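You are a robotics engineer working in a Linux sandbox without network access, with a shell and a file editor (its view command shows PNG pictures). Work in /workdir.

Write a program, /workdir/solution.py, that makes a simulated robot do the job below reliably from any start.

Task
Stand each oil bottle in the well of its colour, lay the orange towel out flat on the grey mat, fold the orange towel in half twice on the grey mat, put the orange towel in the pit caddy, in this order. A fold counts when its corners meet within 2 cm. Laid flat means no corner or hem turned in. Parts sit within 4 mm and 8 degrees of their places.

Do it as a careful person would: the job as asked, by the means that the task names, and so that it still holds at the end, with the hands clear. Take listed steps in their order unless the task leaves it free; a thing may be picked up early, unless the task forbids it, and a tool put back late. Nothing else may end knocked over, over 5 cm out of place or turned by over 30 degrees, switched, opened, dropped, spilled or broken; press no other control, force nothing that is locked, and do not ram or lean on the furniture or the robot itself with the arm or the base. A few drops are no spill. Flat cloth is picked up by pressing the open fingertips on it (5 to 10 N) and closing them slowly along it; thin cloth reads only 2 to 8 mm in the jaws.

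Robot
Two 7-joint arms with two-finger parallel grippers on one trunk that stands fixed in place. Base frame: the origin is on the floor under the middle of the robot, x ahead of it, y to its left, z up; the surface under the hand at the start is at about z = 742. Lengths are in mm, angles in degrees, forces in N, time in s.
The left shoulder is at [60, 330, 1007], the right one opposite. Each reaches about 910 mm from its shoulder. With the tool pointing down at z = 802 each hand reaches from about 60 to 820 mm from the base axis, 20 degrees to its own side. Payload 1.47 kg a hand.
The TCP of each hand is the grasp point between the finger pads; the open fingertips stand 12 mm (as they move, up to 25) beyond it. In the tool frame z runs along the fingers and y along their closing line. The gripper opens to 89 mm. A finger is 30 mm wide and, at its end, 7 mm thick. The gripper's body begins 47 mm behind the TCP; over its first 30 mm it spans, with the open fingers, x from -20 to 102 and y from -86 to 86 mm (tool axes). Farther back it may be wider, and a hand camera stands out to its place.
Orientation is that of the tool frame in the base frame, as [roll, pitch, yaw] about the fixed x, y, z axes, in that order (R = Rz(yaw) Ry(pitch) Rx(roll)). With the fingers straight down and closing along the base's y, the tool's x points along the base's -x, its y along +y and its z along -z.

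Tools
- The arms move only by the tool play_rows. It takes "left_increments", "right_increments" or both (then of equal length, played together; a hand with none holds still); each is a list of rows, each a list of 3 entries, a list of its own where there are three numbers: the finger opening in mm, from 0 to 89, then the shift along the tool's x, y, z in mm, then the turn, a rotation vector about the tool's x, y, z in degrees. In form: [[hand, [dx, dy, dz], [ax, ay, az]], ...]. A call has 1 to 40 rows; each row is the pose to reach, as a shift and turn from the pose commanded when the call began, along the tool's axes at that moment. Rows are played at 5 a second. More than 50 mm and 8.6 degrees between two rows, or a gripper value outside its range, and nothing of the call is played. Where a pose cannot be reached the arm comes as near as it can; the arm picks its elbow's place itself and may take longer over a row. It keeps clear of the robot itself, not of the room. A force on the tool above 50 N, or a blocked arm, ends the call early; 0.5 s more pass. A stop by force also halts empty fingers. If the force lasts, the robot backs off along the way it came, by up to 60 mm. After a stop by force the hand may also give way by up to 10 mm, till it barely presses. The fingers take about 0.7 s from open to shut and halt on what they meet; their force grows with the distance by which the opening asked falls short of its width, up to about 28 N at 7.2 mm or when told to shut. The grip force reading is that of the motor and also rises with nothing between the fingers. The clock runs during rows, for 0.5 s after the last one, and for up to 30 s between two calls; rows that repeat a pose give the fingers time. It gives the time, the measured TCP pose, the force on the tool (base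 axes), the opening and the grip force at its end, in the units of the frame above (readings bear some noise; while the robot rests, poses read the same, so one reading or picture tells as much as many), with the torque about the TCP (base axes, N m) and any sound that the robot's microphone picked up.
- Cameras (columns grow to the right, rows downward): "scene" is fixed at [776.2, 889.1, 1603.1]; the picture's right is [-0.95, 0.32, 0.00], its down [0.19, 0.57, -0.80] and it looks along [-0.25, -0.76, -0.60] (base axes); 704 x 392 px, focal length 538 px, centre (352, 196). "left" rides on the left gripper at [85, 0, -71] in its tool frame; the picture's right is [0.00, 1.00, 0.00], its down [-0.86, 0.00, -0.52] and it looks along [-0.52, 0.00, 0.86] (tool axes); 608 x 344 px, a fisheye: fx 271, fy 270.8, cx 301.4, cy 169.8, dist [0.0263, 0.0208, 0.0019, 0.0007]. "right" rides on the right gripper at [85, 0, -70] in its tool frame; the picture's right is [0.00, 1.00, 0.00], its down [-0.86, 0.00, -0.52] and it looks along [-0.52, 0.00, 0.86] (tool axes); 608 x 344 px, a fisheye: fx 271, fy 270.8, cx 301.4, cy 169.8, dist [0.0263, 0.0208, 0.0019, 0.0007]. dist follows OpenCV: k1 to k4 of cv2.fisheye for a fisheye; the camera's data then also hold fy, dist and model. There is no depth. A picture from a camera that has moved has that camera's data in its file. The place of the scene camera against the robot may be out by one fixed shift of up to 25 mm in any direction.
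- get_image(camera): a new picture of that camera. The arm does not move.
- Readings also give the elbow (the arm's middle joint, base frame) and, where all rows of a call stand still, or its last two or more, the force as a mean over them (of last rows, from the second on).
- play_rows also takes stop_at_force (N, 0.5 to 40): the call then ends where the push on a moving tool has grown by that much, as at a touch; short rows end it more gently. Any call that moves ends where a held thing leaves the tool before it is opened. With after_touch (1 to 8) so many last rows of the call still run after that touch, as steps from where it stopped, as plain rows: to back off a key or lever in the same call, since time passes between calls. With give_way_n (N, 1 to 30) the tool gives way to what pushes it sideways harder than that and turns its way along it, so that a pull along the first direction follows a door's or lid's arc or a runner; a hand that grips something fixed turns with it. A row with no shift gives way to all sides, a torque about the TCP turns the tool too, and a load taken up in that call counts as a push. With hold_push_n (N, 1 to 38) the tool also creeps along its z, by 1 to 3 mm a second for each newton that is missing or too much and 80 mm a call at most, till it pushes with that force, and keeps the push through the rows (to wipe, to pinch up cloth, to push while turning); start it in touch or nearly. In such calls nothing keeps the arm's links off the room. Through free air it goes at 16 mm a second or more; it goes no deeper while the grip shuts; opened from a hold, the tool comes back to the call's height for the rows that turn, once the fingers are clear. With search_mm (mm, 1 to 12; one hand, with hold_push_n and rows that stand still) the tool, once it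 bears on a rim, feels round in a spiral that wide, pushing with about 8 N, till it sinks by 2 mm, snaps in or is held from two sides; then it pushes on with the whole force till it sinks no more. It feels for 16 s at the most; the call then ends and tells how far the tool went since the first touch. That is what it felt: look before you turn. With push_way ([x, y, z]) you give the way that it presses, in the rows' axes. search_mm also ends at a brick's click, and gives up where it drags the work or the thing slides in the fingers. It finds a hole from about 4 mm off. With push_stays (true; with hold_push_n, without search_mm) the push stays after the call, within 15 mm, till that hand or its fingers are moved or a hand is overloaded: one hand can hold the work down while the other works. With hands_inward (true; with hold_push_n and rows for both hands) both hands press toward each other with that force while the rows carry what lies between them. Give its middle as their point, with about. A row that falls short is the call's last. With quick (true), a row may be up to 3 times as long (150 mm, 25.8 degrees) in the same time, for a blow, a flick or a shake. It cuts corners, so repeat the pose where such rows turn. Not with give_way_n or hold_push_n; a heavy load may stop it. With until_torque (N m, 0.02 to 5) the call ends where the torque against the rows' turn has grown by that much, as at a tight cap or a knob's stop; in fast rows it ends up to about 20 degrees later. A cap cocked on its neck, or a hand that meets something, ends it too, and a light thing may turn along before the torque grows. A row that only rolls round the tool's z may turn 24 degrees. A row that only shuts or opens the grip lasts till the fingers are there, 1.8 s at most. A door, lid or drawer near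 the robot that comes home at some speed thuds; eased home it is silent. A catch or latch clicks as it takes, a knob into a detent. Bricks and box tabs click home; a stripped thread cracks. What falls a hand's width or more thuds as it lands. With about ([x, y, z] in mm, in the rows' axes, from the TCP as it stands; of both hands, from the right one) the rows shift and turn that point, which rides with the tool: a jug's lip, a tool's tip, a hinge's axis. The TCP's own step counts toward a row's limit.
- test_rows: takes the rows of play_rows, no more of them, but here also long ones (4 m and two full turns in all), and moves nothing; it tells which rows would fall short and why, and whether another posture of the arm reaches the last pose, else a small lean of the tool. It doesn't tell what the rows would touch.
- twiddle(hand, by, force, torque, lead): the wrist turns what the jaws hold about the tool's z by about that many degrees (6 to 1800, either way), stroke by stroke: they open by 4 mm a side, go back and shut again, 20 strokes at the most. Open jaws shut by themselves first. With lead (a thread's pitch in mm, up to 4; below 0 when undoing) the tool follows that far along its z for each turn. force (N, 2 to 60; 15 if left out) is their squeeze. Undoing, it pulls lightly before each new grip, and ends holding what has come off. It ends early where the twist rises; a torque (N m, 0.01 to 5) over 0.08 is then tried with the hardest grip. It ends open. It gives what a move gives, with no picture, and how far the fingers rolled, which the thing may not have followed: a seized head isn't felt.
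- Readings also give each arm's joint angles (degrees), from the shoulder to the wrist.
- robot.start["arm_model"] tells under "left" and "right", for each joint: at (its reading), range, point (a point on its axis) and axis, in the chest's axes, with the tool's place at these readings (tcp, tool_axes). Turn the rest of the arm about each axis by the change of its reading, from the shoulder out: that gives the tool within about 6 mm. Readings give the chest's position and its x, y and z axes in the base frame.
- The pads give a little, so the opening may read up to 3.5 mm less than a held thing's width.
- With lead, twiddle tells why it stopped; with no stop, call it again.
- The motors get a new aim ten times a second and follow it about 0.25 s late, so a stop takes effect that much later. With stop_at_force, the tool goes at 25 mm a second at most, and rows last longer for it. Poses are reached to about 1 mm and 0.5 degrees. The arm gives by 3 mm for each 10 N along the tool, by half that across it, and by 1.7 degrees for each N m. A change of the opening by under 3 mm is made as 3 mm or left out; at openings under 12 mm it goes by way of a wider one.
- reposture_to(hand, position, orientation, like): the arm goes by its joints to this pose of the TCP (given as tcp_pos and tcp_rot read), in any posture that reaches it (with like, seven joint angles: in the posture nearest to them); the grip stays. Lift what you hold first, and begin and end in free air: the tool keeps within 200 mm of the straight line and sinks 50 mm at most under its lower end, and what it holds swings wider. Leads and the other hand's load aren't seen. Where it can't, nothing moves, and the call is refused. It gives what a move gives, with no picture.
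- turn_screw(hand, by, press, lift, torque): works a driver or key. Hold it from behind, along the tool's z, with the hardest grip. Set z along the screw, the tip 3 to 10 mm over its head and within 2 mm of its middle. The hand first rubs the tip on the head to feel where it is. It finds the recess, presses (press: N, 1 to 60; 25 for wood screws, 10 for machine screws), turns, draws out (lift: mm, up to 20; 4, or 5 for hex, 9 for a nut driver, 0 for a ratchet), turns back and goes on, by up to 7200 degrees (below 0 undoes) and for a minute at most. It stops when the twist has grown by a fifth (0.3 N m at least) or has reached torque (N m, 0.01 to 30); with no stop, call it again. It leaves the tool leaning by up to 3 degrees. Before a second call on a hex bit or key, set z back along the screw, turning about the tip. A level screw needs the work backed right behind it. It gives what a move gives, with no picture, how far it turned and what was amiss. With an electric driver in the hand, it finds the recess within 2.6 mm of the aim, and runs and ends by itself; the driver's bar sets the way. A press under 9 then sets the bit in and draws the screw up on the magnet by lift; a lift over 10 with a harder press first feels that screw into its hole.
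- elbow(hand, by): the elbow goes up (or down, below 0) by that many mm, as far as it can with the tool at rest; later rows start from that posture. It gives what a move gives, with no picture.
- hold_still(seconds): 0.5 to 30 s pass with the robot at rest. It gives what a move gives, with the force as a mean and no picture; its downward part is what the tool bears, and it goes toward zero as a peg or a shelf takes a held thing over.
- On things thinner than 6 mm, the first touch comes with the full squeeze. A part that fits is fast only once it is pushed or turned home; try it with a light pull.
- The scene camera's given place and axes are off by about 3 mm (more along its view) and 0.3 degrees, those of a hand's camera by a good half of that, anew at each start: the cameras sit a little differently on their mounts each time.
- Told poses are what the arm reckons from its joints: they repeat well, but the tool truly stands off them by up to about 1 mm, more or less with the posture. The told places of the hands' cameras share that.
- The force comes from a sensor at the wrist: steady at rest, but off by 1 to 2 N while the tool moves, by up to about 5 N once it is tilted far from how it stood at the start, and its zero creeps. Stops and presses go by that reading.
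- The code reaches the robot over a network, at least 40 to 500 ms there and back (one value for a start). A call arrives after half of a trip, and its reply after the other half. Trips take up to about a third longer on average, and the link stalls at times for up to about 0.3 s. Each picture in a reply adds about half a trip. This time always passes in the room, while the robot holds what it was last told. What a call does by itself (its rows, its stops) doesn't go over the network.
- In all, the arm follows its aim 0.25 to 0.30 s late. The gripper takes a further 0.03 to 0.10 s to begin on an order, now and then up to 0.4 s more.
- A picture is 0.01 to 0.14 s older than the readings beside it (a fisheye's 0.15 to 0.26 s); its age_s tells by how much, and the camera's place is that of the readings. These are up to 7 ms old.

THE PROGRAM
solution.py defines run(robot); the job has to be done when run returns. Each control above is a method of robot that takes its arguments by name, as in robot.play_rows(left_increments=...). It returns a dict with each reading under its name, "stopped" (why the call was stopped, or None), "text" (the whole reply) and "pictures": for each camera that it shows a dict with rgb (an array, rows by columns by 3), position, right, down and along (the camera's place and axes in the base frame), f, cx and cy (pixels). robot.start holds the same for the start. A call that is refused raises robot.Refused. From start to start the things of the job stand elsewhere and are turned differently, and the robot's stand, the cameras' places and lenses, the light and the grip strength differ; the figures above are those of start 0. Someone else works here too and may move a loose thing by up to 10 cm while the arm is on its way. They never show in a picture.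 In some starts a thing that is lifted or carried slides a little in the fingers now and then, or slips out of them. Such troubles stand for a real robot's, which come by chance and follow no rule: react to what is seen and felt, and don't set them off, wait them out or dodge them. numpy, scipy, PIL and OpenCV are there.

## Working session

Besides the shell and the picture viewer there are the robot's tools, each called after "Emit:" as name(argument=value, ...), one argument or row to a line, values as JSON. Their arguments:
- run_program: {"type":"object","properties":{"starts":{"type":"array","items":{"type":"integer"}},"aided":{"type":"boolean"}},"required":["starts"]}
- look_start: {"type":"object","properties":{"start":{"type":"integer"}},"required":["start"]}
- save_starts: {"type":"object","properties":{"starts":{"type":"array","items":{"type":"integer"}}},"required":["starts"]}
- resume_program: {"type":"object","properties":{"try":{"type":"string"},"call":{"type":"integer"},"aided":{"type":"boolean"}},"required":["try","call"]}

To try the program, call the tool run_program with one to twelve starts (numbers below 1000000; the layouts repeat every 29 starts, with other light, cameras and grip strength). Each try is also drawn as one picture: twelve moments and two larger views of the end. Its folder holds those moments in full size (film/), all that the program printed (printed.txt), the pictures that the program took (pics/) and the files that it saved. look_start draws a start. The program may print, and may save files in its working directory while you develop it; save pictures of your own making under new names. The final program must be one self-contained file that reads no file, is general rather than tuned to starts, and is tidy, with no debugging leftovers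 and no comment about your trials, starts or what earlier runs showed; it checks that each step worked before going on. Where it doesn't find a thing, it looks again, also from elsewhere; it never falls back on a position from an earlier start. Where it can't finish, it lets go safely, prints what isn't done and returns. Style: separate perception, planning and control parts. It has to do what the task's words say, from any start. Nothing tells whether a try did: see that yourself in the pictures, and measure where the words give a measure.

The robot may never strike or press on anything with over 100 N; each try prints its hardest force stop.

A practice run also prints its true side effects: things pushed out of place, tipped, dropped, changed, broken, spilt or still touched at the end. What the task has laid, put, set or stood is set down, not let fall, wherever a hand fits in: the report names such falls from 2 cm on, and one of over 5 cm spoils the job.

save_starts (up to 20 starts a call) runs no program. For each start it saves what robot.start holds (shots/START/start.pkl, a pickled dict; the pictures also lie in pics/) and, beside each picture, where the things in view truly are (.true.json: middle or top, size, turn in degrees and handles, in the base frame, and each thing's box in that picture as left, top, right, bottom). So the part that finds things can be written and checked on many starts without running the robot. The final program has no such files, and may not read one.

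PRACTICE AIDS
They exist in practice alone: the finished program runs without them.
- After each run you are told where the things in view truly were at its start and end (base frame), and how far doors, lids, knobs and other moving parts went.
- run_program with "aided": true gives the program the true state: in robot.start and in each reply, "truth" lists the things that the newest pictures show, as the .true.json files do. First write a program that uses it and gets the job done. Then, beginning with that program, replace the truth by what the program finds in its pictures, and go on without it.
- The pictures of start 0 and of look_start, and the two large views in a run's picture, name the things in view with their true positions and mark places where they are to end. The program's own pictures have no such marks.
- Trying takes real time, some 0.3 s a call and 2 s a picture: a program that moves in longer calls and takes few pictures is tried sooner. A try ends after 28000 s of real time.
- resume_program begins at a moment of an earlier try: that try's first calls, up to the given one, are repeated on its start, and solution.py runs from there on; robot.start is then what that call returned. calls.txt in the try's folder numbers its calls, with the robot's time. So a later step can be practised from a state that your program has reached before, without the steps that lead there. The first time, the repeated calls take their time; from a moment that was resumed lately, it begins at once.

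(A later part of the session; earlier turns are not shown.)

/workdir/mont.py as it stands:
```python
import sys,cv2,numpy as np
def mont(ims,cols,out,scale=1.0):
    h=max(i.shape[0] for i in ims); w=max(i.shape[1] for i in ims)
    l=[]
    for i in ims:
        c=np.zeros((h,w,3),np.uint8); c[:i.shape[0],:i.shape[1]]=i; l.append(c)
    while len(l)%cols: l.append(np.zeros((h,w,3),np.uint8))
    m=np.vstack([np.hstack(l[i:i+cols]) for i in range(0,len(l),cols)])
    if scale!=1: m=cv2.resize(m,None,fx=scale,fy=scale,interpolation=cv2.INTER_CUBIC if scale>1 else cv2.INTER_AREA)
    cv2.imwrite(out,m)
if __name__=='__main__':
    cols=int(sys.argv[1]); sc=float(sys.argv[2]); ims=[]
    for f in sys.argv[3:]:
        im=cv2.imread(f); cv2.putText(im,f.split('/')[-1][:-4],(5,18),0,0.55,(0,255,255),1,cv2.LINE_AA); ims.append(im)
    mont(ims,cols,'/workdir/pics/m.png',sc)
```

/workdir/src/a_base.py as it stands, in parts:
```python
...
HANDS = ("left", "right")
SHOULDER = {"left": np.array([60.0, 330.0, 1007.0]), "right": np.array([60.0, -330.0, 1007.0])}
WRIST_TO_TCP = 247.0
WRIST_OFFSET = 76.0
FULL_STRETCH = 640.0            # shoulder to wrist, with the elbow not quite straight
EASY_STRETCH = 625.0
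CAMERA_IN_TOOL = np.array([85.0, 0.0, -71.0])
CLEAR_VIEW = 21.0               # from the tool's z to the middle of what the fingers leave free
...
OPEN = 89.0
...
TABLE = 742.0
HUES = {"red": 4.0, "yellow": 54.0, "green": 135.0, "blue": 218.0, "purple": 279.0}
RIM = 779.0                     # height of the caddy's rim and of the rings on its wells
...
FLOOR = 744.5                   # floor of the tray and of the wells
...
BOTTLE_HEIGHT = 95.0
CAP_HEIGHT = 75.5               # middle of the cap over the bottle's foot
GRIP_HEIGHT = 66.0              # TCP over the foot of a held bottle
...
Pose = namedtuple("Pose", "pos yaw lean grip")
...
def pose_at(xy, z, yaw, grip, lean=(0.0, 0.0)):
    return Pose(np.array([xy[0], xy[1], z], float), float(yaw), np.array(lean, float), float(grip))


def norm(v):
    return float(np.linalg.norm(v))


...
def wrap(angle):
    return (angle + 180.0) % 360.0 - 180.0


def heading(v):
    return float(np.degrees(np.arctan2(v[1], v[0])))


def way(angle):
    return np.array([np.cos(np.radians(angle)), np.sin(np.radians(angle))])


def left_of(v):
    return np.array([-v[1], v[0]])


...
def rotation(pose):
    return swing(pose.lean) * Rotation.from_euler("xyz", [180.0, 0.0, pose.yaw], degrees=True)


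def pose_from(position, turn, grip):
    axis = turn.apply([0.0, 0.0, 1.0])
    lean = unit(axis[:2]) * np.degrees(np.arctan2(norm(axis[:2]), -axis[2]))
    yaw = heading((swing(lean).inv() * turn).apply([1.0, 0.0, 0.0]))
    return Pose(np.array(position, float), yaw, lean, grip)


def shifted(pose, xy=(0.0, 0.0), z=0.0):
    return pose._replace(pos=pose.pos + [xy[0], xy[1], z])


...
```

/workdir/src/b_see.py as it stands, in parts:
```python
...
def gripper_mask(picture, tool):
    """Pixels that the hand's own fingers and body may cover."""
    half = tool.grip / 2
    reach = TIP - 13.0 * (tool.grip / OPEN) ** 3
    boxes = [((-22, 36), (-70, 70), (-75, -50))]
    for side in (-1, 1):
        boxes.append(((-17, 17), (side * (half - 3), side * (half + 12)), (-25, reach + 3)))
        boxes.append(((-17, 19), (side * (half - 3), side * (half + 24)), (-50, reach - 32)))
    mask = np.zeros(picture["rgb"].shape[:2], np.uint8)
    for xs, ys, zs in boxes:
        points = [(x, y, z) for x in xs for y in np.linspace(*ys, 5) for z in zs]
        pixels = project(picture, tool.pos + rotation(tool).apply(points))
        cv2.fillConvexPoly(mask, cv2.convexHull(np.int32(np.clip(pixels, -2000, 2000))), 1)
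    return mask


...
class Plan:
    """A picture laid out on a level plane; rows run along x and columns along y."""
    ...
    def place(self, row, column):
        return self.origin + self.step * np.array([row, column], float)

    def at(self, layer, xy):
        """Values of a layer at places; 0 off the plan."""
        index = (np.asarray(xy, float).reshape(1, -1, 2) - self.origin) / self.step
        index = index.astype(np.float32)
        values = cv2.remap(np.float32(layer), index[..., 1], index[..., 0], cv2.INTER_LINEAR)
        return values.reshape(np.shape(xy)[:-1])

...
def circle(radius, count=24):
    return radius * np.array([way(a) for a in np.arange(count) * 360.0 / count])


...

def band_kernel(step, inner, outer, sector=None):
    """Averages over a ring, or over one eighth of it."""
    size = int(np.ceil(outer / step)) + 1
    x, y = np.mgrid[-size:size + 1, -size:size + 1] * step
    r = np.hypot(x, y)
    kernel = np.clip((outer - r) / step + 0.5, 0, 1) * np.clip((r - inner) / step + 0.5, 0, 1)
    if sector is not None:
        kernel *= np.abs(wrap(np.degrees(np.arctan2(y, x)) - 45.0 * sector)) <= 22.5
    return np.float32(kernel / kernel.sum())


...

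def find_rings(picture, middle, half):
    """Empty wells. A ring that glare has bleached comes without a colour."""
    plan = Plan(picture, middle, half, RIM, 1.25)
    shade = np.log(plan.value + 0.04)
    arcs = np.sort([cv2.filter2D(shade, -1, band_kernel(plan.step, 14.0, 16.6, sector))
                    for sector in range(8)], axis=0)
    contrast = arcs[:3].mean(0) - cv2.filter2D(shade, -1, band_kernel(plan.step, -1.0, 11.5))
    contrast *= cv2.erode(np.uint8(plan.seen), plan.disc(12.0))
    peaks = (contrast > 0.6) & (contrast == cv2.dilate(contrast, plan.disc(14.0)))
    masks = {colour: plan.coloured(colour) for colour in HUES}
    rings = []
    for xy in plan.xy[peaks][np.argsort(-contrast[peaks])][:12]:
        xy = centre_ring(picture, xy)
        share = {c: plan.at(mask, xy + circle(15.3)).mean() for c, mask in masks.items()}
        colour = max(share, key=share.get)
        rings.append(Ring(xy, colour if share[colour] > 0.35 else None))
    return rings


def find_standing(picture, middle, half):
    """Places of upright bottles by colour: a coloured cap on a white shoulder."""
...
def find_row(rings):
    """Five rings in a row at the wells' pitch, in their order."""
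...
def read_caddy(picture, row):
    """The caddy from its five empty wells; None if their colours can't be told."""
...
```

View /workdir/pics/m.png

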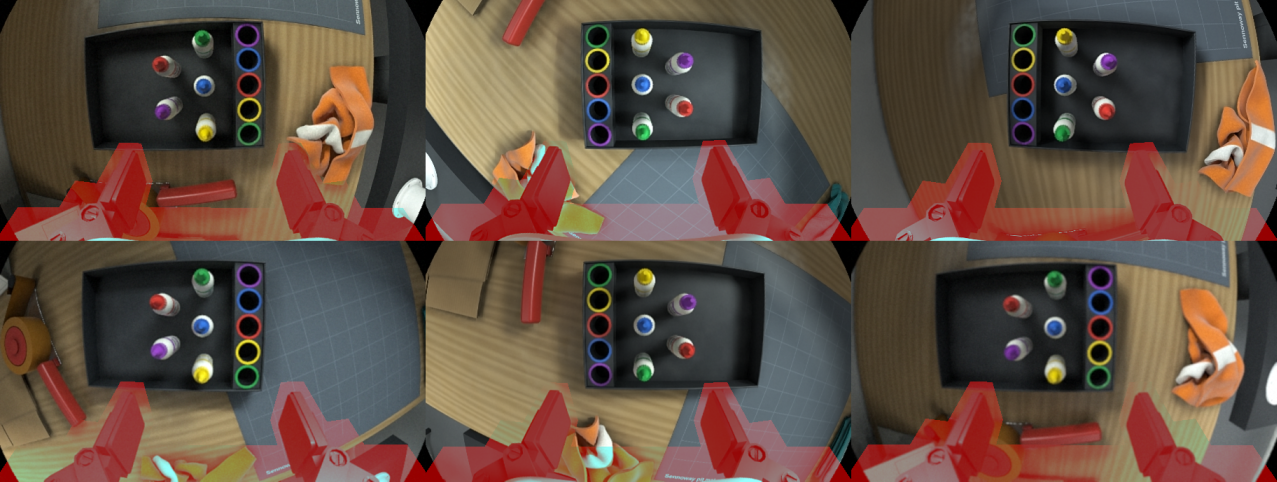

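```bash
cd /workdir; sed -i 's/boxes = \[((-22, 36), (-70, 70), (-75, -50))\]/boxes = [((-22, 24), (-70, 70), (-75, -50))]/; ' src/b_see.py; sed -i 's/^CAP_HEIGHT = 75.5 /CAP_HEIGHT = 79.0 /' src/a_base.py
cat > src/c_plan.py <<'EOF'
# ======================================================================================
# Planning
# ======================================================================================

def bearing(hand, xy):
    """Heading from a hand's shoulder to a place."""
    return heading(np.asarray(xy)[:2] - SHOULDER[hand][:2])


def roll(hand, pose):
    """About the angle of the wrist's last joint; 0 with the camera away from the shoulder."""
    return wrap(pose.yaw - bearing(hand, pose.pos))


def stretch(hand, pose):
    """Distance from the shoulder to the wrist in a pose."""
    axis = rotation(pose).apply([0.0, 0.0, 1.0])
    wrist = pose.pos - WRIST_TO_TCP * axis - SHOULDER[hand]
    along = wrist @ axis
    return float(np.hypot(along, norm(wrist - along * axis) - WRIST_OFFSET))


def easy_yaw(hand, xy, yaw):
    """Of a yaw and its opposite, which close along the same line, the one that rolls less."""
    return min((yaw, yaw + 180.0), key=lambda y: abs(wrap(y - bearing(hand, xy))))


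def within_reach(hand, pose, limit=EASY_STRETCH):
    """The pose, with the fingers swung outward just as far as the arm needs."""
    outward = way(bearing(hand, pose.pos))
    for extra in range(0, 91, 2):
        leaned = pose._replace(lean=pose.lean + extra * outward)
        if stretch(hand, leaned) < limit:
            break
    return leaned


def drawn_in(hand, pose, limit=FULL_STRETCH):
    """The pose, moved toward the shoulder just as far as the arm needs."""
    inward = -way(bearing(hand, pose.pos))
    while stretch(hand, pose) > limit:
        pose = shifted(pose, 3.0 * inward)
    return pose


def view_pose(hand, xy, height, yaw=None):
    """Puts the hand's camera over a place on the table, or as nearly over it as it gets."""
    outward = bearing(hand, xy)
    yaw = outward if yaw is None else yaw
    sight = [-np.sin(np.radians(CLEAR_VIEW)), 0.0, np.cos(np.radians(CLEAR_VIEW))]
    for extra in range(0, 50, 2):
        pose = pose_at(xy, TABLE, yaw, OPEN, CLEAR_VIEW * way(yaw) + extra * way(outward))
        turn = rotation(pose)
        ray = turn.apply(sight)
        pose = pose._replace(pos=pose.pos + ray * height / ray[2] - turn.apply(CAMERA_IN_TOOL))
        if stretch(hand, pose) < EASY_STRETCH:
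            break
    return drawn_in(hand, pose, EASY_STRETCH)


def rest_pose(hand):
    side = 1.0 if hand == "left" else -1.0
    return pose_at((330.0, side * 440.0), 1060.0, side * 10.0, OPEN)


def blend(hand, a, b, share):
    """The pose part of the way from a to b; the wrist never rolls through its far side."""
    turn = roll(hand, b) - roll(hand, a) + wrap(bearing(hand, b.pos) - bearing(hand, a.pos))
    return Pose(a.pos + (b.pos - a.pos) * share, a.yaw + turn * share,
                a.lean + (b.lean - a.lean) * share, a.grip + (b.grip - a.grip) * share)


def rows_needed(hand, a, b, step):
    turn = blend(hand, a, b, 1.0).yaw - a.yaw
    slant = np.radians(max(norm(a.lean), norm(b.lean)))
    angle = np.hypot(turn, norm(b.lean - a.lean)) * (1 + 0.35 * slant)
    return int(np.ceil(max(norm(b.pos - a.pos) / step, angle / 7.8, 1.0)))


# ------------------------------------------------------------------------------ bottles

BottleGrasp = namedtuple("BottleGrasp", "hand pitch pick_yaw place_yaw")
OVER_BOTTLES = BOTTLE_HEIGHT + 8.0      # lift that takes a held bottle over the others


def bottle_pose(grasp, xy, yaw, lift, grip):
    """The pose that holds an upright bottle `lift` above the caddy's floor."""
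    z = FLOOR + GRIP_HEIGHT + lift + 0.1 * grasp.pitch
    return pose_at(xy, z, yaw, grip, grasp.pitch * way(yaw))


def plan_bottle(caddy, bottle, colour, hands=HANDS):
    """The most upright way to carry a bottle to its well.

    At the well the fingers have to close across the row, to pass the bottles beside it.
    """
    well, best = caddy.well(colour), None
    for hand in hands:
        for pitch in range(0, 46, 5):
            for skew in (0, -10, 10, -20, 20):
                for turn in (0.0, 180.0):
                    yaw = heading(caddy.row) + turn + skew
                    wrist = abs(wrap(yaw - bearing(hand, well)))
                    grasp = BottleGrasp(hand, pitch, bearing(hand, bottle) if pitch else yaw, yaw)
                    need = max(stretch(hand, bottle_pose(grasp, xy, y, OVER_BOTTLES, 0))
                               for xy, y in ((bottle, grasp.pick_yaw), (well, yaw)))
                    cost = (pitch + 0.7 * abs(skew) + 0.05 * wrist + 0.5 * max(wrist - 110, 0)
                            + 0.2 * max(need - EASY_STRETCH, 0) + 5 * max(need - FULL_STRETCH, 0)
                            + (12 if hand == "right" else 0))
                    if best is None or cost < best[0]:
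                        best = cost, grasp
    return best[1]


EOF
cat > src/d_ctl.py <<'EOF'
# ======================================================================================
# Control
# ======================================================================================

class Arms:
    """Plays poses on the robot and keeps its latest readings."""

    def __init__(self, robot):
        self.robot = robot
        self.reading = robot.start
        self.grip = {hand: 0.0 if robot.start[hand + "_grasp_force"] > 10 else self.width(hand)
                     for hand in HANDS}

    def turn(self, hand):
        return Rotation.from_euler("xyz", self.reading[hand + "_tcp_rot"], degrees=True)

    def pose(self, hand):
        return pose_from(self.reading[hand + "_tcp_pos"], self.turn(hand), self.grip[hand])

    def width(self, hand):
        return float(self.reading[hand + "_gripper_width"])

    def force(self, hand):
        return np.array(self.reading[hand + "_force"], float)

    def play(self, rows, **options):
        """One call: `rows` holds, for each row, the poses by hand. True if it ran to its end."""
        for hand in rows[0]:
            back, start = self.turn(hand).inv(), self.pose(hand).pos
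            options[hand + "_increments"] = [
                [float(np.clip(row[hand].grip, 0.0, OPEN)),
                 back.apply(row[hand].pos - start).tolist(),
                 (back * rotation(row[hand])).as_rotvec(degrees=True).tolist()] for row in rows]
        self.reading = self.robot.play_rows(**options)
        self.grip.update({hand: pose.grip for hand, pose in rows[-1].items()})
        return not self.reading["stopped"]

    def move(self, goals, step=45.0, least=1, rest=0, **options):
        """Takes hands through poses, in step with each other. True if nothing stopped them.

        `goals` gives a pose or a list of poses by hand, `step` the longest row, `least` the
        fewest rows from one pose to the next, and `rest` the rows of standing still at the end.
        """
        goals = {hand: [goal] if isinstance(goal, Pose) else list(goal)
                 for hand, goal in goals.items()}
        legs = [{hand: poses[min(i, len(poses) - 1)] for hand, poses in goals.items()}
                for i in range(max(map(len, goals.values())))]
        for _ in range(8):
            start, rows, leg_of_row = {hand: self.pose(hand) for hand in goals}, [], []
            for number, leg in enumerate(legs):
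                count = max(least, *(rows_needed(h, start[h], leg[h], step) for h in leg))
                rows += [{h: blend(h, start[h], leg[h], k / count) for h in leg}
                         for k in range(1, count + 1)]
                leg_of_row += [number] * count
                start = leg
            if len(rows) <= 40:
                return self.play((rows + rows[-1:] * rest)[:40], **options)
            if not self.play(rows[:40], **options):
                break
            legs = legs[leg_of_row[40]:]
        return False

    def shift(self, hands, xy=(0.0, 0.0), z=0.0, **options):
        return self.move({hand: shifted(self.pose(hand), xy, z) for hand in hands}, **options)

    def set_grip(self, hands, grip, least=1, **options):
        return self.move({hand: self.pose(hand)._replace(grip=grip) for hand in hands},
                         least=least, **options)

    def wait(self, seconds):
        self.reading = self.robot.hold_still(seconds=seconds)

    def unwind(self, hand, pose):
        """Goes to a pose by the joints, ending with the elbow up and the wrist unwound."""
        side = -1.0 if hand == "left" else 1.0
        like = [side * bearing(hand, pose.pos), 10, 0, 100, 0, 80, -side * roll(hand, pose)]
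        try:
            self.reading = self.robot.reposture_to(
                hand=hand, position=pose.pos.tolist(), like=like,
                orientation=rotation(pose).as_euler("xyz", degrees=True).tolist())
        except self.robot.Refused:
            self.move({hand: pose})

    def picture(self, hand):
        picture = dict(self.robot.get_image(camera=hand)["pictures"][hand])
        for key in ("position", "right", "down", "along"):
            picture[key] = np.array(picture[key], float)
        picture["rgb"] = np.ascontiguousarray(picture["rgb"], np.uint8)
        picture["covered"] = gripper_mask(picture, self.pose(hand)._replace(grip=self.width(hand)))
        return picture

    def look(self, hand, pose):
        """Goes to a pose, lets the picture catch up, and takes it."""
        self.move({hand: pose}, rest=2)
        return self.picture(hand)


EOF
cat > dev/hook.py <<'EOF'


# ---- development hook (not part of the final program)
import pickle as _pk
class DBG: n=0; truth={}; log=open('log.txt','w')
def dbg(*a): print(*a,file=DBG.log,flush=True)
def true(name,top=False): return DBG.truth.get((name,top))
def r1(v): return np.round(np.asarray(v,float),1).tolist()
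class _Robot:
    def __init__(s,r):
        s._r=r; s.start=r.start; s.Refused=r.Refused
        DBG.truth.update({(t['name'],'top' in t):t for t in r.start.get('truth') or []})
    def get_image(s,**k):
        x=s._r.get_image(**k); s.t=x.get('truth') or []
        DBG.truth.update({(t['name'],'top' in t):t for t in s.t}); return x
    def __getattr__(s,n):
        f=getattr(s._r,n)
        def g(**k):
            x=f(**k); hs=[h for h in HANDS if h+'_increments' in k or k.get('hand')==h]
            o={a:b for a,b in k.items() if 'increments' not in a and a not in('position','orientation','like','hand')}
            dbg(f"   . {x['time']} {n[:4]}",*[f"{h[0]}{len(k.get(h+'_increments',[]))} {r1(x[h+'_tcp_pos'])} F{x[h+'_force']} w{x[h+'_gripper_width']}/{x[h+'_grasp_force']} q{np.round(x[h+'_joint angles']).astype(int).tolist()}" for h in hs],o or '',x['stopped'] or '',('|'+x['text'][-400:] if 'search_mm' in k else ''),*[l for l in x['text'].splitlines() if 'sound' in l or 'thud' in l or 'short' in l])
            return x
        return g
_pic=Arms.picture
def _picture(self,hand):
    p=_pic(self,hand); DBG.n+=1
    _pk.dump({'pic':p,'truth':self.robot.t,'tool':tuple(self.pose(hand)),'hand':hand,'width':self.width(hand)},open(f'v_{DBG.n:02d}_{hand}.pkl','wb'))
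    t=[t for t in self.robot.t if t['name']=='orange towel']
    dbg(f'pic {DBG.n} {hand}',*([np.int32(t[0]['own_corners']).tolist(),t[0]['lies_open']] if t else []))
    return p
Arms.picture=_picture
_play=Arms.play
def _p(self,rows,**o):
    ok=_play(self,rows,**o)
    for h,q in rows[-1].items():
        e=self.pose(h).pos-q.pos; a=np.degrees((self.turn(h).inv()*rotation(q)).magnitude())
        if ok and not o and (norm(e)>8 or a>3): dbg('   !! off',h,r1(e),round(a,1),'stretch',round(stretch(h,q)),'roll',round(roll(h,q)))
    return ok
Arms.play=_p
_run=run
def run(robot): _run(_Robot(robot))
EOF
cat > dev/e20.py <<'EOF'
def run(robot):
    A=Arms(robot)
    A.unwind('right',rest_pose('right')); A.unwind('left',view_pose('left',(600,120),430,0)); A.wait(0.5)
    p=A.picture('left'); rings=find_rings(p,(620,100),330)
    row=find_row(rings)
    mid=row[2].xy if row else np.array([750,50.])
    p=A.look('left',view_pose('left',mid,300)); row=find_row(find_rings(p,mid,250)); caddy=read_caddy(p,row)
    B=find_standing(p,mid,250); dbg(caddy,B)
    offs=[(0,0),(1.5,0),(0,2.5),(-3.5,0),(0,-5)]
    g=plan_bottle(caddy,B['blue'],'red',['left'])
    order=caddy.order if way(g.place_yaw)@caddy.row>0 else caddy.order[::-1]
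    for c,off in zip(order,offs):
        xy=B[c]; g=plan_bottle(caddy,xy,c,['left']); h=g.hand; dbg(c,g)
        p=A.look(h,drawn_in(h,bottle_pose(g,xy,g.pick_yaw,OVER_BOTTLES,46)))
        xy=find_standing(p,xy,60)[c]; e=xy-true(c+' capped oil')['centre'][:2]
        A.move({h:[bottle_pose(g,xy,g.pick_yaw,60,46),bottle_pose(g,xy,g.pick_yaw,0,46)]},step=15)
        A.set_grip([h],0,least=3)
        A.move({h:bottle_pose(g,xy,g.pick_yaw,OVER_BOTTLES,0)},step=25)
        w=caddy.well(c)
        p=A.look(h,bottle_pose(g,w,g.place_yaw,OVER_BOTTLES,0))
        rings=[r for r in find_rings(p,w,60) if norm(r.xy-w)<10]; w2=rings[0].xy
        X=way(g.place_yaw); Y=-left_of(X)
        w3=w2+off[0]*X+off[1]*Y
        A.move({h:bottle_pose(g,w3,g.place_yaw,RIM-FLOOR+6,0)},step=20,rest=1)
        ok=A.move({h:bottle_pose(g,w3,g.place_yaw,RIM-FLOOR-10,0)},step=2,stop_at_force=3)
        z1=A.pose(h).pos[2]; F1=A.force(h)
        if not ok: A.move({h:A.pose(h)},least=2,hold_push_n=8,search_mm=6)
        else: A.move({h:bottle_pose(g,w3,g.place_yaw,-4,0)},step=3,stop_at_force=4)
        end=A.pose(h).pos; F=A.force(h)
        A.set_grip([h],40,least=2)
        A.shift([h],z=70,step=25); A.picture(h)
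        t=true(c+' capped oil'); t2=np.array(t['centre'][:2])
        print(c[0],'pitch',g.pitch,'pickerr',r1([e@way(g.pick_yaw),-e@left_of(way(g.pick_yaw))]),'off',off,ok,z1,r1(F1),'end',r1([(end[:2]-w2)@X,(end[:2]-w2)@Y,end[2]]),r1(F),'true-ring',r1([(t2-w2)@X,(t2-w2)@Y]),t['centre'][2],t['tilt'])
    A.look('left',view_pose('left',caddy.middle,300))
EOF
cat > build.sh <<'EOF'
cd /workdir; cat src/a_base.py src/b*.py src/c*.py src/d*.py "$@" > solution.py
EOF
sh build.sh dev/e20.py dev/hook.py
```

```text
(no output)
```

Emit:
run_program(
  starts=[0,9,7],
  aided=true,
)

```text
start 0: the program crashed; ended at 68 s after 32 calls; force stops 0; side effects: none; picture: runs/024_start0/film.png
truly, at the start (base frame, mm): pit caddy middle [676.0, 47.0, 760.0], turned -89.0 degrees; green capped oil middle [625.0, -11.0, 791.0], turned -89.0 degrees; yellow capped oil middle [622.0, 101.0, 791.0], turned -89.0 degrees; red capped oil middle [674.0, 19.0, 791.0], turned -89.0 degrees; blue capped oil middle [624.0, 45.0, 791.0], turned -89.0 degrees; purple capped oil middle [673.0, 75.0, 791.0], turned -89.0 degrees; orange towel middle [386.0, 120.0, 760.0], its own corners [[385.0, 91.0, 743.0], [489.0, 131.0, 750.0], [405.0, 220.0, 757.0], [407.0, 7.0, 743.0]], 27% lying open; grey mat top [565.0, -305.0, 741.0], turned 90.0 degrees; pit caddy top [696.0, 47.0, 744.0], turned 91.0 degrees; brown spares carton right bottom flap middle [599.0, 415.0, 744.0], turned to -0.0 degrees (shut 90.0, open 0.0); red tape gun middle [724.0, 252.0, 769.0], turned 10.0 degrees
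truly, at the end (base frame, mm): pit caddy middle [676.0, 50.0, 760.0], turned -89.0 degrees; green capped oil middle [562.0, 120.0, 791.0], turned -90.0 degrees; yellow capped oil middle [563.0, 85.0, 791.0], turned -89.0 degrees; red capped oil middle [675.0, 21.0, 791.0], turned -89.0 degrees; blue capped oil middle [625.0, 49.0, 791.0], turned -89.0 degrees; purple capped oil middle [674.0, 78.0, 791.0], turned -89.0 degrees; orange towel middle [386.0, 120.0, 760.0], its own corners [[385.0, 91.0, 743.0], [489.0, 131.0, 750.0], [405.0, 220.0, 757.0], [407.0, 7.0, 743.0]], 27% lying open; grey mat top [565.0, -305.0, 741.0], turned 90.0 degrees; pit caddy top [696.0, 50.0, 744.0], turned 91.0 degrees; red tape gun middle [724.0, 252.0, 769.0], turned 10.0 degrees; brown spares carton right bottom flap middle [599.0, 415.0, 744.0], turned to -0.0 degrees (shut 90.0, open 0.0); folded club t-shirt middle [445.0, -655.0, 771.0], turned -89.0 degrees; brown spares carton back bottom flap middle [595.0, 445.0, 751.0], turned to 0.0 degrees (shut 90.0, open 0.0); folded club t-shirt middle [455.0, -650.0, 750.0], turned -91.0 degrees; brown spares carton back wall middle [682.0, 445.0, 751.0], turned to 178.0 degrees (shut 90.0, open 0.0)
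truly, parts that move: brown spares carton right bottom flap turns from 90 (shut) to 0 (open) degrees: -0 at the start, -0 to -0 on the way, -0 at the end; brown spares carton back bottom flap turns from 90 (shut) to 0 (open) degrees: 0 at the start, 0 to 0 on the way, 0 at the end; brown spares carton right wall turns from 90 (shut) to 0 (open) degrees: 2 at the start, 2 to 2 on the way, 2 at the end; brown spares carton back wall turns from 90 (shut) to 0 (open) degrees: 178 at the start, 178 to 178 on the way, 178 at the end; brown spares carton back top flap turns from 90 (shut) to 0 (open) degrees: 0 at the start, 0 to 0 on the way, 0 at the end
g pitch 0 pickerr [0.5, -1.0] off (0, 0) True 834.6 [-0.3, -0.1, -0.6] end [-0.2, -0.5, 809.9] [-0.3, -0.3, 0.1] true-ring [-1.4, -0.2] 791.0 0
y pitch 0 pickerr [-0.1, -1.0] off (1.5, 0) False 840.9 [-0.4, 0.1, -0.6] end [-5.3, -1.8, 810.7] [-2.9, -0.6, 7.8] true-ring [-5.9, -1.3] 791.0 0
Traceback (most recent call last):
  File "solution.py", line 625, in run
    def run(robot): _run(_Robot(robot))
                    ~~~~^^^^^^^^^^^^^^^
  File "solution.py", line 563, in run
    xy=B[c]; g=plan_bottle(caddy,xy,c,['left']); h=g.hand; dbg(c,g)
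       ~^^^
KeyError: 'red'

start 9: the program crashed; ended at 66 s after 32 calls; force stops 0; side effects: none; picture: runs/024_start9/film.png
truly, at the start (base frame, mm): pit caddy middle [708.0, 249.0, 760.0], turned -87.0 degrees; green capped oil middle [658.0, 191.0, 791.0], turned -87.0 degrees; yellow capped oil middle [653.0, 303.0, 791.0], turned -87.0 degrees; red capped oil middle [707.0, 221.0, 791.0], turned -87.0 degrees; blue capped oil middle [656.0, 247.0, 791.0], turned -87.0 degrees; purple capped oil middle [704.0, 277.0, 791.0], turned -87.0 degrees; orange towel middle [366.0, 283.0, 760.0], its own corners [[375.0, 234.0, 743.0], [443.0, 348.0, 747.0], [383.0, 374.0, 758.0], [446.0, 166.0, 744.0]], 28% lying open; grey mat top [565.0, -105.0, 741.0], turned 90.0 degrees; pit caddy top [728.0, 250.0, 744.0], turned 93.0 degrees; brown spares carton right bottom flap middle [600.0, 615.0, 744.0], turned to -0.0 degrees (shut 90.0, open 0.0); brown spares carton back bottom flap middle [596.0, 645.0, 751.0], turned to 0.0 degrees (shut 90.0, open 0.0); red tape gun middle [724.0, 452.0, 769.0], turned 10.0 degrees; brown spares carton right wall middle [682.0, 615.0, 744.0], turned to 2.0 degrees (shut 90.0, open 0.0); brown spares carton back wall middle [682.0, 645.0, 751.0], turned to 178.0 degrees (shut 90.0, open 0.0); brown spares carton front bottom flap middle [596.0, 785.0, 742.0], turned to 0.0 degrees (shut 90.0, open 0.0); brown spares carton back top flap middle [768.0, 645.0, 751.0], turned to 0.0 degrees (shut 90.0, open 0.0)
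truly, at the end (base frame, mm): pit caddy middle [708.0, 248.0, 760.0], turned -88.0 degrees; green capped oil middle [592.0, 314.0, 791.0], turned -87.0 degrees; yellow capped oil middle [592.0, 278.0, 791.0], turned -96.0 degrees; red capped oil middle [707.0, 220.0, 791.0], turned -88.0 degrees; blue capped oil middle [656.0, 246.0, 791.0], turned -88.0 degrees; purple capped oil middle [705.0, 276.0, 791.0], turned -88.0 degrees; orange towel middle [366.0, 283.0, 760.0], its own corners [[375.0, 234.0, 743.0], [443.0, 348.0, 747.0], [383.0, 374.0, 758.0], [446.0, 166.0, 744.0]], 28% lying open; grey mat top [565.0, -105.0, 741.0], turned 90.0 degrees; pit caddy top [728.0, 249.0, 744.0], turned 92.0 degrees; red tape gun middle [724.0, 452.0, 769.0], turned 10.0 degrees; folded club t-shirt middle [445.0, -455.0, 771.0], turned -89.0 degrees; folded club t-shirt middle [455.0, -451.0, 750.0], turned -91.0 degrees; brown spares carton right bottom flap middle [600.0, 615.0, 744.0], turned to -0.0 degrees (shut 90.0, open 0.0); brown spares carton back bottom flap middle [596.0, 645.0, 751.0], turned to 0.0 degrees (shut 90.0, open 0.0); brown spares carton back wall middle [682.0, 645.0, 751.0], turned to 178.0 degrees (shut 90.0, open 0.0)
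truly, parts that move: brown spares carton right bottom flap turns from 90 (shut) to 0 (open) degrees: -0 at the start, -0 to -0 on the way, -0 at the end; brown spares carton back bottom flap turns from 90 (shut) to 0 (open) degrees: 0 at the start, 0 to 0 on the way, 0 at the end; brown spares carton right wall turns from 90 (shut) to 0 (open) degrees: 2 at the start, 2 to 2 on the way, 2 at the end; brown spares carton back wall turns from 90 (shut) to 0 (open) degrees: 178 at the start, 178 to 178 on the way, 178 at the end; brown spares carton front bottom flap turns from 90 (shut) to 0 (open) degrees: 0 at the start, 0 to 0 on the way, 0 at the end; brown spares carton back top flap turns from 90 (shut) to 0 (open) degrees: 0 at the start, 0 to 0 on the way, 0 at the end
g pitch 0 pickerr [-0.4, -0.4] off (0, 0) False 841.9 [-0.1, 0.7, 0.1] end [0.1, -0.8, 811.2] [-0.4, 0.4, 0.7] true-ring [1.0, -1.5] 791.0 0
y pitch 0 pickerr [-2.0, -0.7] off (1.5, 0) False 842.4 [0.3, 0.1, 0.3] end [-2.1, 1.0, 810.8] [0.2, -0.1, 1.7] true-ring [1.3, 2.2] 791.0 0
Traceback (most recent call last):
  File "solution.py", line 625, in run
    def run(robot): _run(_Robot(robot))
                    ~~~~^^^^^^^^^^^^^^^
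  File "solution.py", line 563, in run
    xy=B[c]; g=plan_bottle(caddy,xy,c,['left']); h=g.hand; dbg(c,g)
       ~^^^
KeyError: 'red'

start 7: the program crashed; ended at 121 s after 65 calls; force stops 0; side effects: shock oil green is still touched; picture: runs/024_start7/film.png
truly, at the start (base frame, mm): pit caddy middle [524.0, 37.0, 761.0], turned -166.0 degrees; green capped oil middle [457.0, 74.0, 792.0], turned -166.0 degrees; yellow capped oil middle [566.0, 101.0, 792.0], turned -166.0 degrees; red capped oil middle [496.0, 32.0, 793.0], turned -166.0 degrees; blue capped oil middle [512.0, 87.0, 792.0], turned -166.0 degrees; purple capped oil middle [551.0, 46.0, 793.0], turned -166.0 degrees; orange towel middle [243.0, 109.0, 760.0], its own corners [[240.0, 72.0, 743.0], [345.0, 126.0, 749.0], [304.0, 156.0, 759.0], [268.0, 2.0, 743.0]], 28% lying open; grey mat top [465.0, -255.0, 741.0], turned 90.0 degrees; pit caddy top [529.0, 17.0, 745.0], turned 14.0 degrees; red tape gun middle [624.0, 302.0, 769.0], turned 10.0 degrees; brown spares carton right bottom flap middle [499.0, 465.0, 744.0], turned to -0.0 degrees (shut 90.0, open 0.0); brown spares carton back bottom flap middle [495.0, 495.0, 751.0], turned to 0.0 degrees (shut 90.0, open 0.0)
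truly, at the end (base frame, mm): pit caddy middle [521.0, 35.0, 761.0], turned -166.0 degrees; green capped oil middle [563.0, 165.0, 897.0], turned -165.0 degrees; yellow capped oil middle [559.0, 161.0, 789.0], turned -75.0 degrees; red capped oil middle [492.0, 146.0, 792.0], turned -163.0 degrees; blue capped oil middle [459.0, 137.0, 792.0], turned -167.0 degrees; purple capped oil middle [425.0, 128.0, 792.0], turned -157.0 degrees; orange towel middle [243.0, 109.0, 760.0], its own corners [[240.0, 72.0, 743.0], [345.0, 126.0, 749.0], [304.0, 156.0, 759.0], [268.0, 2.0, 743.0]], 28% lying open; grey mat top [465.0, -255.0, 741.0], turned 90.0 degrees; pit caddy top [526.0, 15.0, 745.0], turned 14.0 degrees; red tape gun middle [624.0, 302.0, 769.0], turned 10.0 degrees; folded club t-shirt middle [345.0, -605.0, 771.0], turned -89.0 degrees; brown spares carton right wall middle [582.0, 465.0, 744.0], turned to 2.0 degrees (shut 90.0, open 0.0); folded club t-shirt middle [355.0, -601.0, 750.0], turned -91.0 degrees; brown spares carton right bottom flap middle [499.0, 465.0, 744.0], turned to -0.0 degrees (shut 90.0, open 0.0); brown spares carton back wall middle [582.0, 495.0, 751.0], turned to 178.0 degrees (shut 90.0, open 0.0); brown spares carton back bottom flap middle [495.0, 495.0, 751.0], turned to 0.0 degrees (shut 90.0, open 0.0)
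truly, parts that move: brown spares carton right bottom flap turns from 90 (shut) to 0 (open) degrees: -0 at the start, -0 to -0 on the way, -0 at the end; brown spares carton back bottom flap turns from 90 (shut) to 0 (open) degrees: 0 at the start, 0 to 0 on the way, 0 at the end; brown spares carton right wall turns from 90 (shut) to 0 (open) degrees: 2 at the start, 2 to 2 on the way, 2 at the end; brown spares carton back wall turns from 90 (shut) to 0 (open) degrees: 178 at the start, 178 to 178 on the way, 178 at the end
p pitch 0 pickerr [0.2, 0.1] off (0, 0) True 834.4 [0.5, 0.0, -0.3] end [0.1, 0.0, 809.3] [0.5, 0.1, 0.3] true-ring [-0.4, -0.7] 792.0 0
b pitch 0 pickerr [-0.5, -1.2] off (1.5, 0) False 842.2 [0.2, 0.4, 0.6] end [-2.9, -2.2, 810.4] [0.1, 0.3, 0.4] true-ring [-2.9, -1.8] 792.0 0
r pitch 0 pickerr [-0.2, -0.9] off (0, 2.5) False 840.6 [0.3, 0.2, 0.4] end [-0.7, -1.9, 808.8] [0.1, 0.4, 0.8] true-ring [-2.6, -2.1] 792.0 1
y pitch 0 pickerr [0.4, -0.6] off (-3.5, 0) False 842.5 [0.3, 0.2, 0.2] end [-4.3, 6.8, 842.0] [2.2, 2.7, 6.9] true-ring [31.9, 6.5] 789.0 90
Traceback (most recent call last):
  File "solution.py", line 625, in run
    def run(robot): _run(_Robot(robot))
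                    ~~~~^^^^^^^^^^^^^^^
  File "solution.py", line 571, in run
    rings=[r for r in find_rings(p,w,60) if norm(r.xy-w)<10]; w2=rings[0].xy
                                                                 ~~~~~^^^
IndexError: list index out of range
```

```bash
cd /workdir; grep -A3 -B1 search_mm runs/024_start*/log.txt | grep -v '^--' | cut -c10-620 | grep -E 'search_mm' ; python3 mont.py 4 0.8 $(ls runs/024_start0/pics/*.png | grep -v /000_ | head -8) $(ls runs/024_start7/pics/*.png | tail -4)
```

```text
start0/log.txt:   . 64.8 play l2 [563.5, 84.4, 810.7] F[-2.9, -0.6, 7.8] w26.0/27.8 q[18, 28, 8, 106, -5, 46, -59] {'hold_push_n': 8, 'search_mm': 6}  |[-0.02, 0.01, 0.0]
start7/log.txt:   . 52.0 play l2 [459.9, 140.4, 810.4] F[0.1, 0.3, 0.4] w25.9/27.7 q[31, 10, -6, 134, 2, 37, 38] {'hold_push_n': 8, 'search_mm': 6} stopped in row 2 (left hand): it sank and bears again, or is held from two sides; the commanded pose is now the measured one | 82.7, -12.1]
start7/log.txt:   . 76.4 play l2 [493.9, 150.3, 808.8] F[0.1, 0.4, 0.8] w25.9/27.9 q[27, 14, -5, 128, 2, 38, 35] {'hold_push_n': 8, 'search_mm': 6} stopped in row 2 (left hand): it sank and bears again, or is held from two sides; the commanded pose is now the measured one | 82.7, -12.1]
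start7/log.txt:   . 108.8 play l2 [523.9, 152.0, 842.0] F[2.2, 2.7, 6.9] w25.9/27.6 q[24, 14, -4, 121, 1, 44, 34] {'hold_push_n': 8, 'search_mm': 6}  |.02, -0.05, 0.0]
start9/log.txt:   . 29.9 play l2 [592.3, 314.9, 811.2] F[-0.4, 0.4, 0.7] w26.0/28.1 q[10, 24, -9, 114, 5, 43, -89] {'hold_push_n': 8, 'search_mm': 6} stopped in row 2 (left hand): it sank and bears again, or is held from two sides; the commanded pose is now the measured one |, 82.6, -12.1]
start9/log.txt:   . 62.9 play l2 [593.0, 281.5, 810.8] F[0.2, -0.1, 1.7] w25.6/27.5 q[13, 25, -8, 112, 2, 45, -84] {'hold_push_n': 8, 'search_mm': 6} stopped in row 2 (left hand): it sank and bears again, or is held from two sides; the commanded pose is now the measured one |-12.1]
```

View /workdir/pics/m.png

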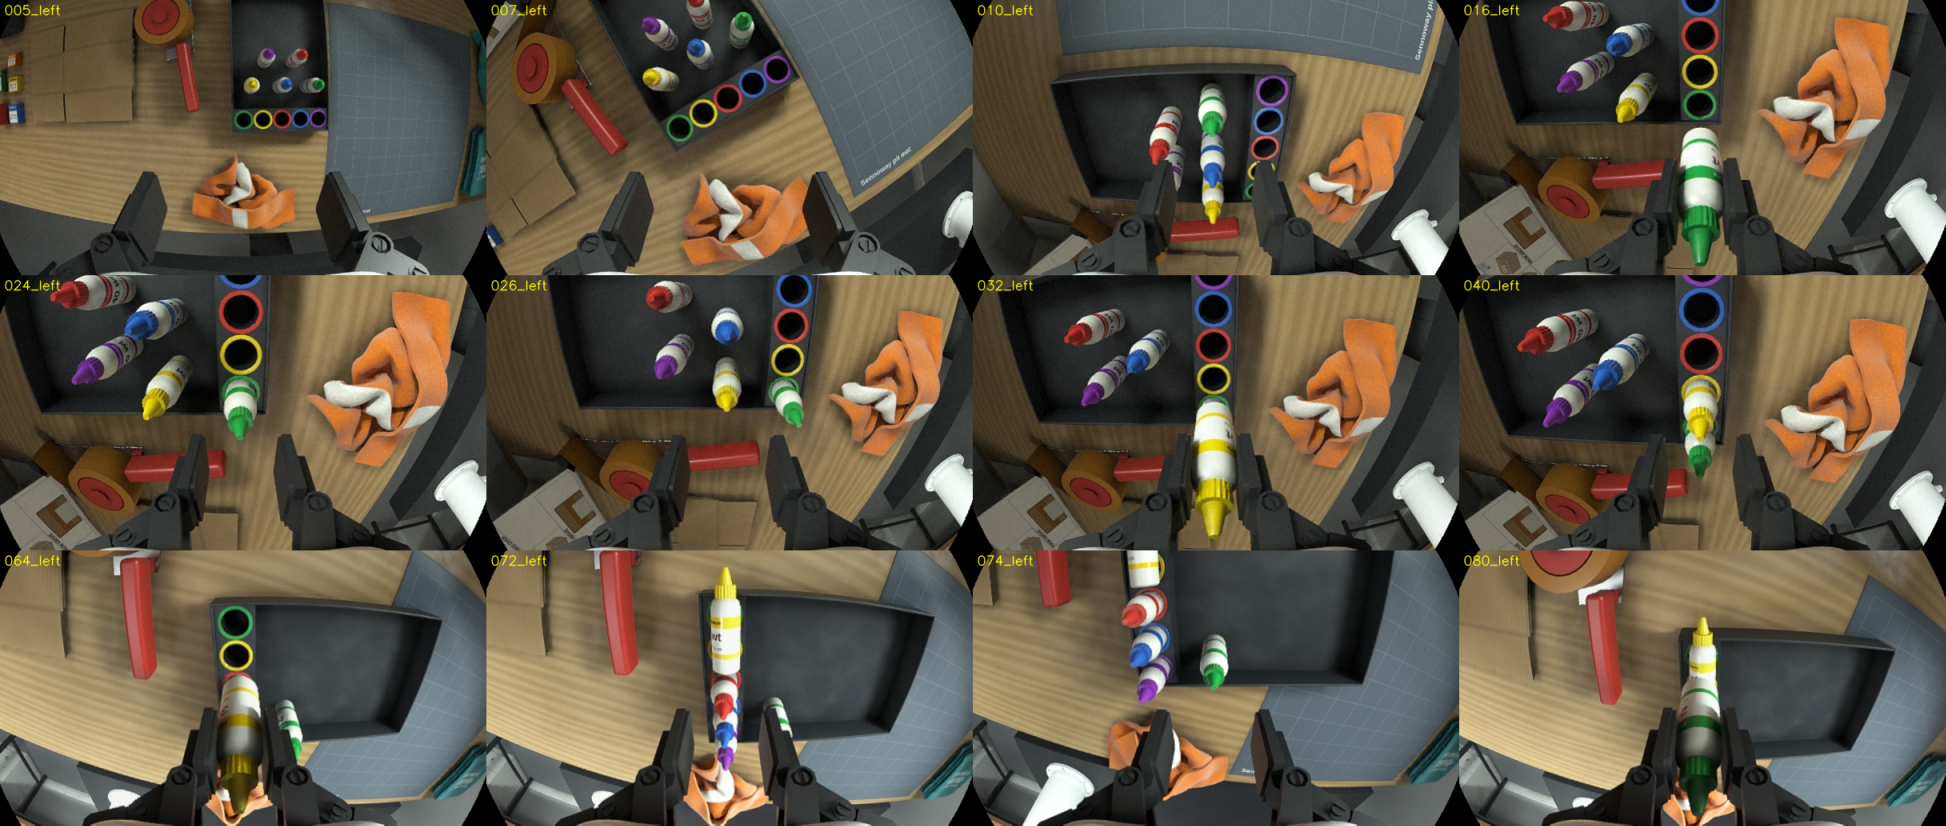

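```bash
cd /workdir; sed -i 's/^RIM = 779.0 .*/RIM = 776.5                     # height of the rings on the wells/; s/^CAP_HEIGHT = 79.0 /CAP_HEIGHT = 78.0 /' src/a_base.py
python3 - <<'EOF'
s=open('src/b_see.py').read()
a=s.index('def band_kernel'); b=s.index('def find_rings')
s=s[:a]+'''def band_kernel(step, inner, outer, facing=0.0, span=180.0):
    """Averages over a ring, or over its arc within `span` of a heading."""
    size = int(np.ceil(outer / step)) + 1
    x, y = np.mgrid[-size:size + 1, -size:size + 1] * step
    r = np.hypot(x, y)
    kernel = np.clip((outer - r) / step + 0.5, 0, 1) * np.clip((r - inner) / step + 0.5, 0, 1)
    kernel *= np.abs(wrap(np.degrees(np.arctan2(y, x)) - facing)) <= span
    return np.float32(kernel / kernel.sum())


def fit_circle(plan, layer, near, slack, high, low, facing=0.0, span=180.0):
    """The centre round which a layer is high between one pair of radii and low between another,
    and by how much."""
    fit = (cv2.filter2D(layer, -1, band_kernel(plan.step, *high, facing, span))
           - cv2.filter2D(layer, -1, band_kernel(plan.step, *low, facing, span)))
    fit[np.linalg.norm(plan.xy - near, axis=2) > slack] = -1.0
    weight = np.maximum(fit - 0.93 * fit.max(), 0)
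    if not weight.any():
        return near, 0.0
    return (plan.xy * weight[..., None]).sum((0, 1)) / weight.sum(), float(fit.max())


def centre_ring(picture, xy):
    """The exact middle of a bright ring round a dark hole that lies near xy."""
    plan = Plan(picture, xy, 24.0, RIM, 0.4)
    value = np.minimum(plan.value, np.percentile(plan.at(plan.value, xy + circle(15.3)), 60))
    return fit_circle(plan, value, xy, 5.0, (14.0, 16.6), (10.0, 12.6))[0]


def miss_of_foot(picture, foot, well, colour):
    """How far a held bottle, just over its well, has to move to line up with it.

    Its foot and the ring are measured in one picture, so the camera's own errors cancel.
    """
    facing = heading(picture["position"][:2] - well)
    plan = Plan(picture, foot, 30.0, foot[2], 0.3)
    white = plan.rgb.min(2)
    white = np.minimum(white / max(np.median(plan.at(white, foot[:2] + circle(5.0))), 0.05), 0.8)
    foot, edge = fit_circle(plan, white, foot[:2], 10.0, (11.5, 13.0), (13.0, 14.5), facing, 75.0)
    plan = Plan(picture, well, 28.0, RIM, 0.3)
    paint = np.float32(plan.saturation * plan.value * (np.abs(wrap(plan.hue - HUES[colour])) < 25))
    ring, clear = fit_circle(plan, paint, well, 6.0, (15.2, 17.0), (17.0, 18.8), facing, 70.0)
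    if edge < 0.15:
        return None
    return (ring if clear > 0.03 else well) - foot, (foot,ring,edge,clear)


'''+s[b:]
s=s.replace('band_kernel(plan.step, 14.0, 16.6, sector))\n                    for sector in range(8)]','band_kernel(plan.step, 14.0, 16.6, facing, 22.5))\n                    for facing in range(0, 360, 45)]')
open('src/b_see.py','w').write(s)
EOF
cat > dev/e21.py <<'EOF'
def run(robot):
    A=Arms(robot)
    A.unwind('right',rest_pose('right')); A.unwind('left',view_pose('left',(600,120),430,0)); A.wait(0.5)
    p=A.picture('left'); rings=find_rings(p,(620,100),330)
    row=find_row(rings)
    mid=row[2].xy if row else np.array([750,50.])
    p=A.look('left',view_pose('left',mid,300)); row=find_row(find_rings(p,mid,250)); caddy=read_caddy(p,row)
    p=A.look('left',view_pose('left',caddy.tray-40*caddy.inward,300))
    B=find_standing(p,mid,250); dbg(caddy,B)
    g=plan_bottle(caddy,B['blue'],'red',['left'])
    order=caddy.order if way(g.place_yaw)@caddy.row>0 else caddy.order[::-1]
    for c in order[:2]:
        xy=B[c]; g=plan_bottle(caddy,xy,c,['left']); h=g.hand; dbg(c,g)
        p=A.look(h,drawn_in(h,bottle_pose(g,xy,g.pick_yaw,OVER_BOTTLES,46)))
        xy=find_standing(p,xy,60)[c]; e=xy-true(c+' capped oil')['centre'][:2]
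        A.move({h:[bottle_pose(g,xy,g.pick_yaw,60,46),bottle_pose(g,xy,g.pick_yaw,0,46)]},step=15)
        A.set_grip([h],0,least=3)
        ft=A.turn(h).inv().apply(np.r_[A.pose(h).pos[:2],FLOOR]-A.pose(h).pos)
        A.move({h:bottle_pose(g,xy,g.pick_yaw,OVER_BOTTLES,0)},step=25)
        w=caddy.well(c)
        p=A.look(h,bottle_pose(g,w,g.place_yaw,OVER_BOTTLES,0))
        rings=[r for r in find_rings(p,w,60) if norm(r.xy-w)<10]; w=rings[0].xy
        X=way(g.place_yaw); Y=-left_of(X); T=lambda v:r1([v@X,v@Y])
        out=[]; good=np.zeros(2)
        def measure():
            p=A.picture(h); foot=A.pose(h).pos+A.turn(h).apply(ft)
            m,(f,r,e1,e2)=miss_of_foot(p,foot,w,c); dbg('miss',T(m),'foot',T(f-foot[:2]),'ring',T(r-w),round(e1,2),round(e2,2)); return m
        A.move({h:bottle_pose(g,w,g.place_yaw,RIM-FLOOR+3,0)},step=20,rest=2)
        m=measure(); centre=A.pose(h).pos[:2]+m; print(c[0],'pick',T(e),'first miss',T(m))
        for off in ([(0,0),(0.7,0),(1.4,0),(-0.7,0),(-1.4,0),(2.1,0),(-2.1,0)] if c==order[0] else [(0,0),(0,0.7),(0,-0.7),(0,1.4),(0,-1.4)]):
            q=centre+off[0]*X+off[1]*Y
            A.move({h:bottle_pose(g,q,g.place_yaw,RIM-FLOOR+3,0)},step=20,rest=2)
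            m=measure(); p0=A.pose(h).pos
            ok=A.move({h:shifted(A.pose(h),z=-11)},step=1.5,stop_at_force=3)
            d=A.pose(h).pos[:2]-p0[:2]
            out.append((T(d-m),'IN' if ok else round(A.pose(h).pos[2],1)))
            if ok: good=q
            A.move({h:shifted(A.pose(h),z=p0[2]-A.pose(h).pos[2])})
        print(out)
        A.move({h:bottle_pose(g,xy,g.pick_yaw,OVER_BOTTLES,0)}); A.move({h:bottle_pose(g,xy,g.pick_yaw,0.5,0)},step=15); A.set_grip([h],44); A.shift([h],z=100)
EOF
sh build.sh dev/e21.py dev/hook.py
```

```text
(no output)
```

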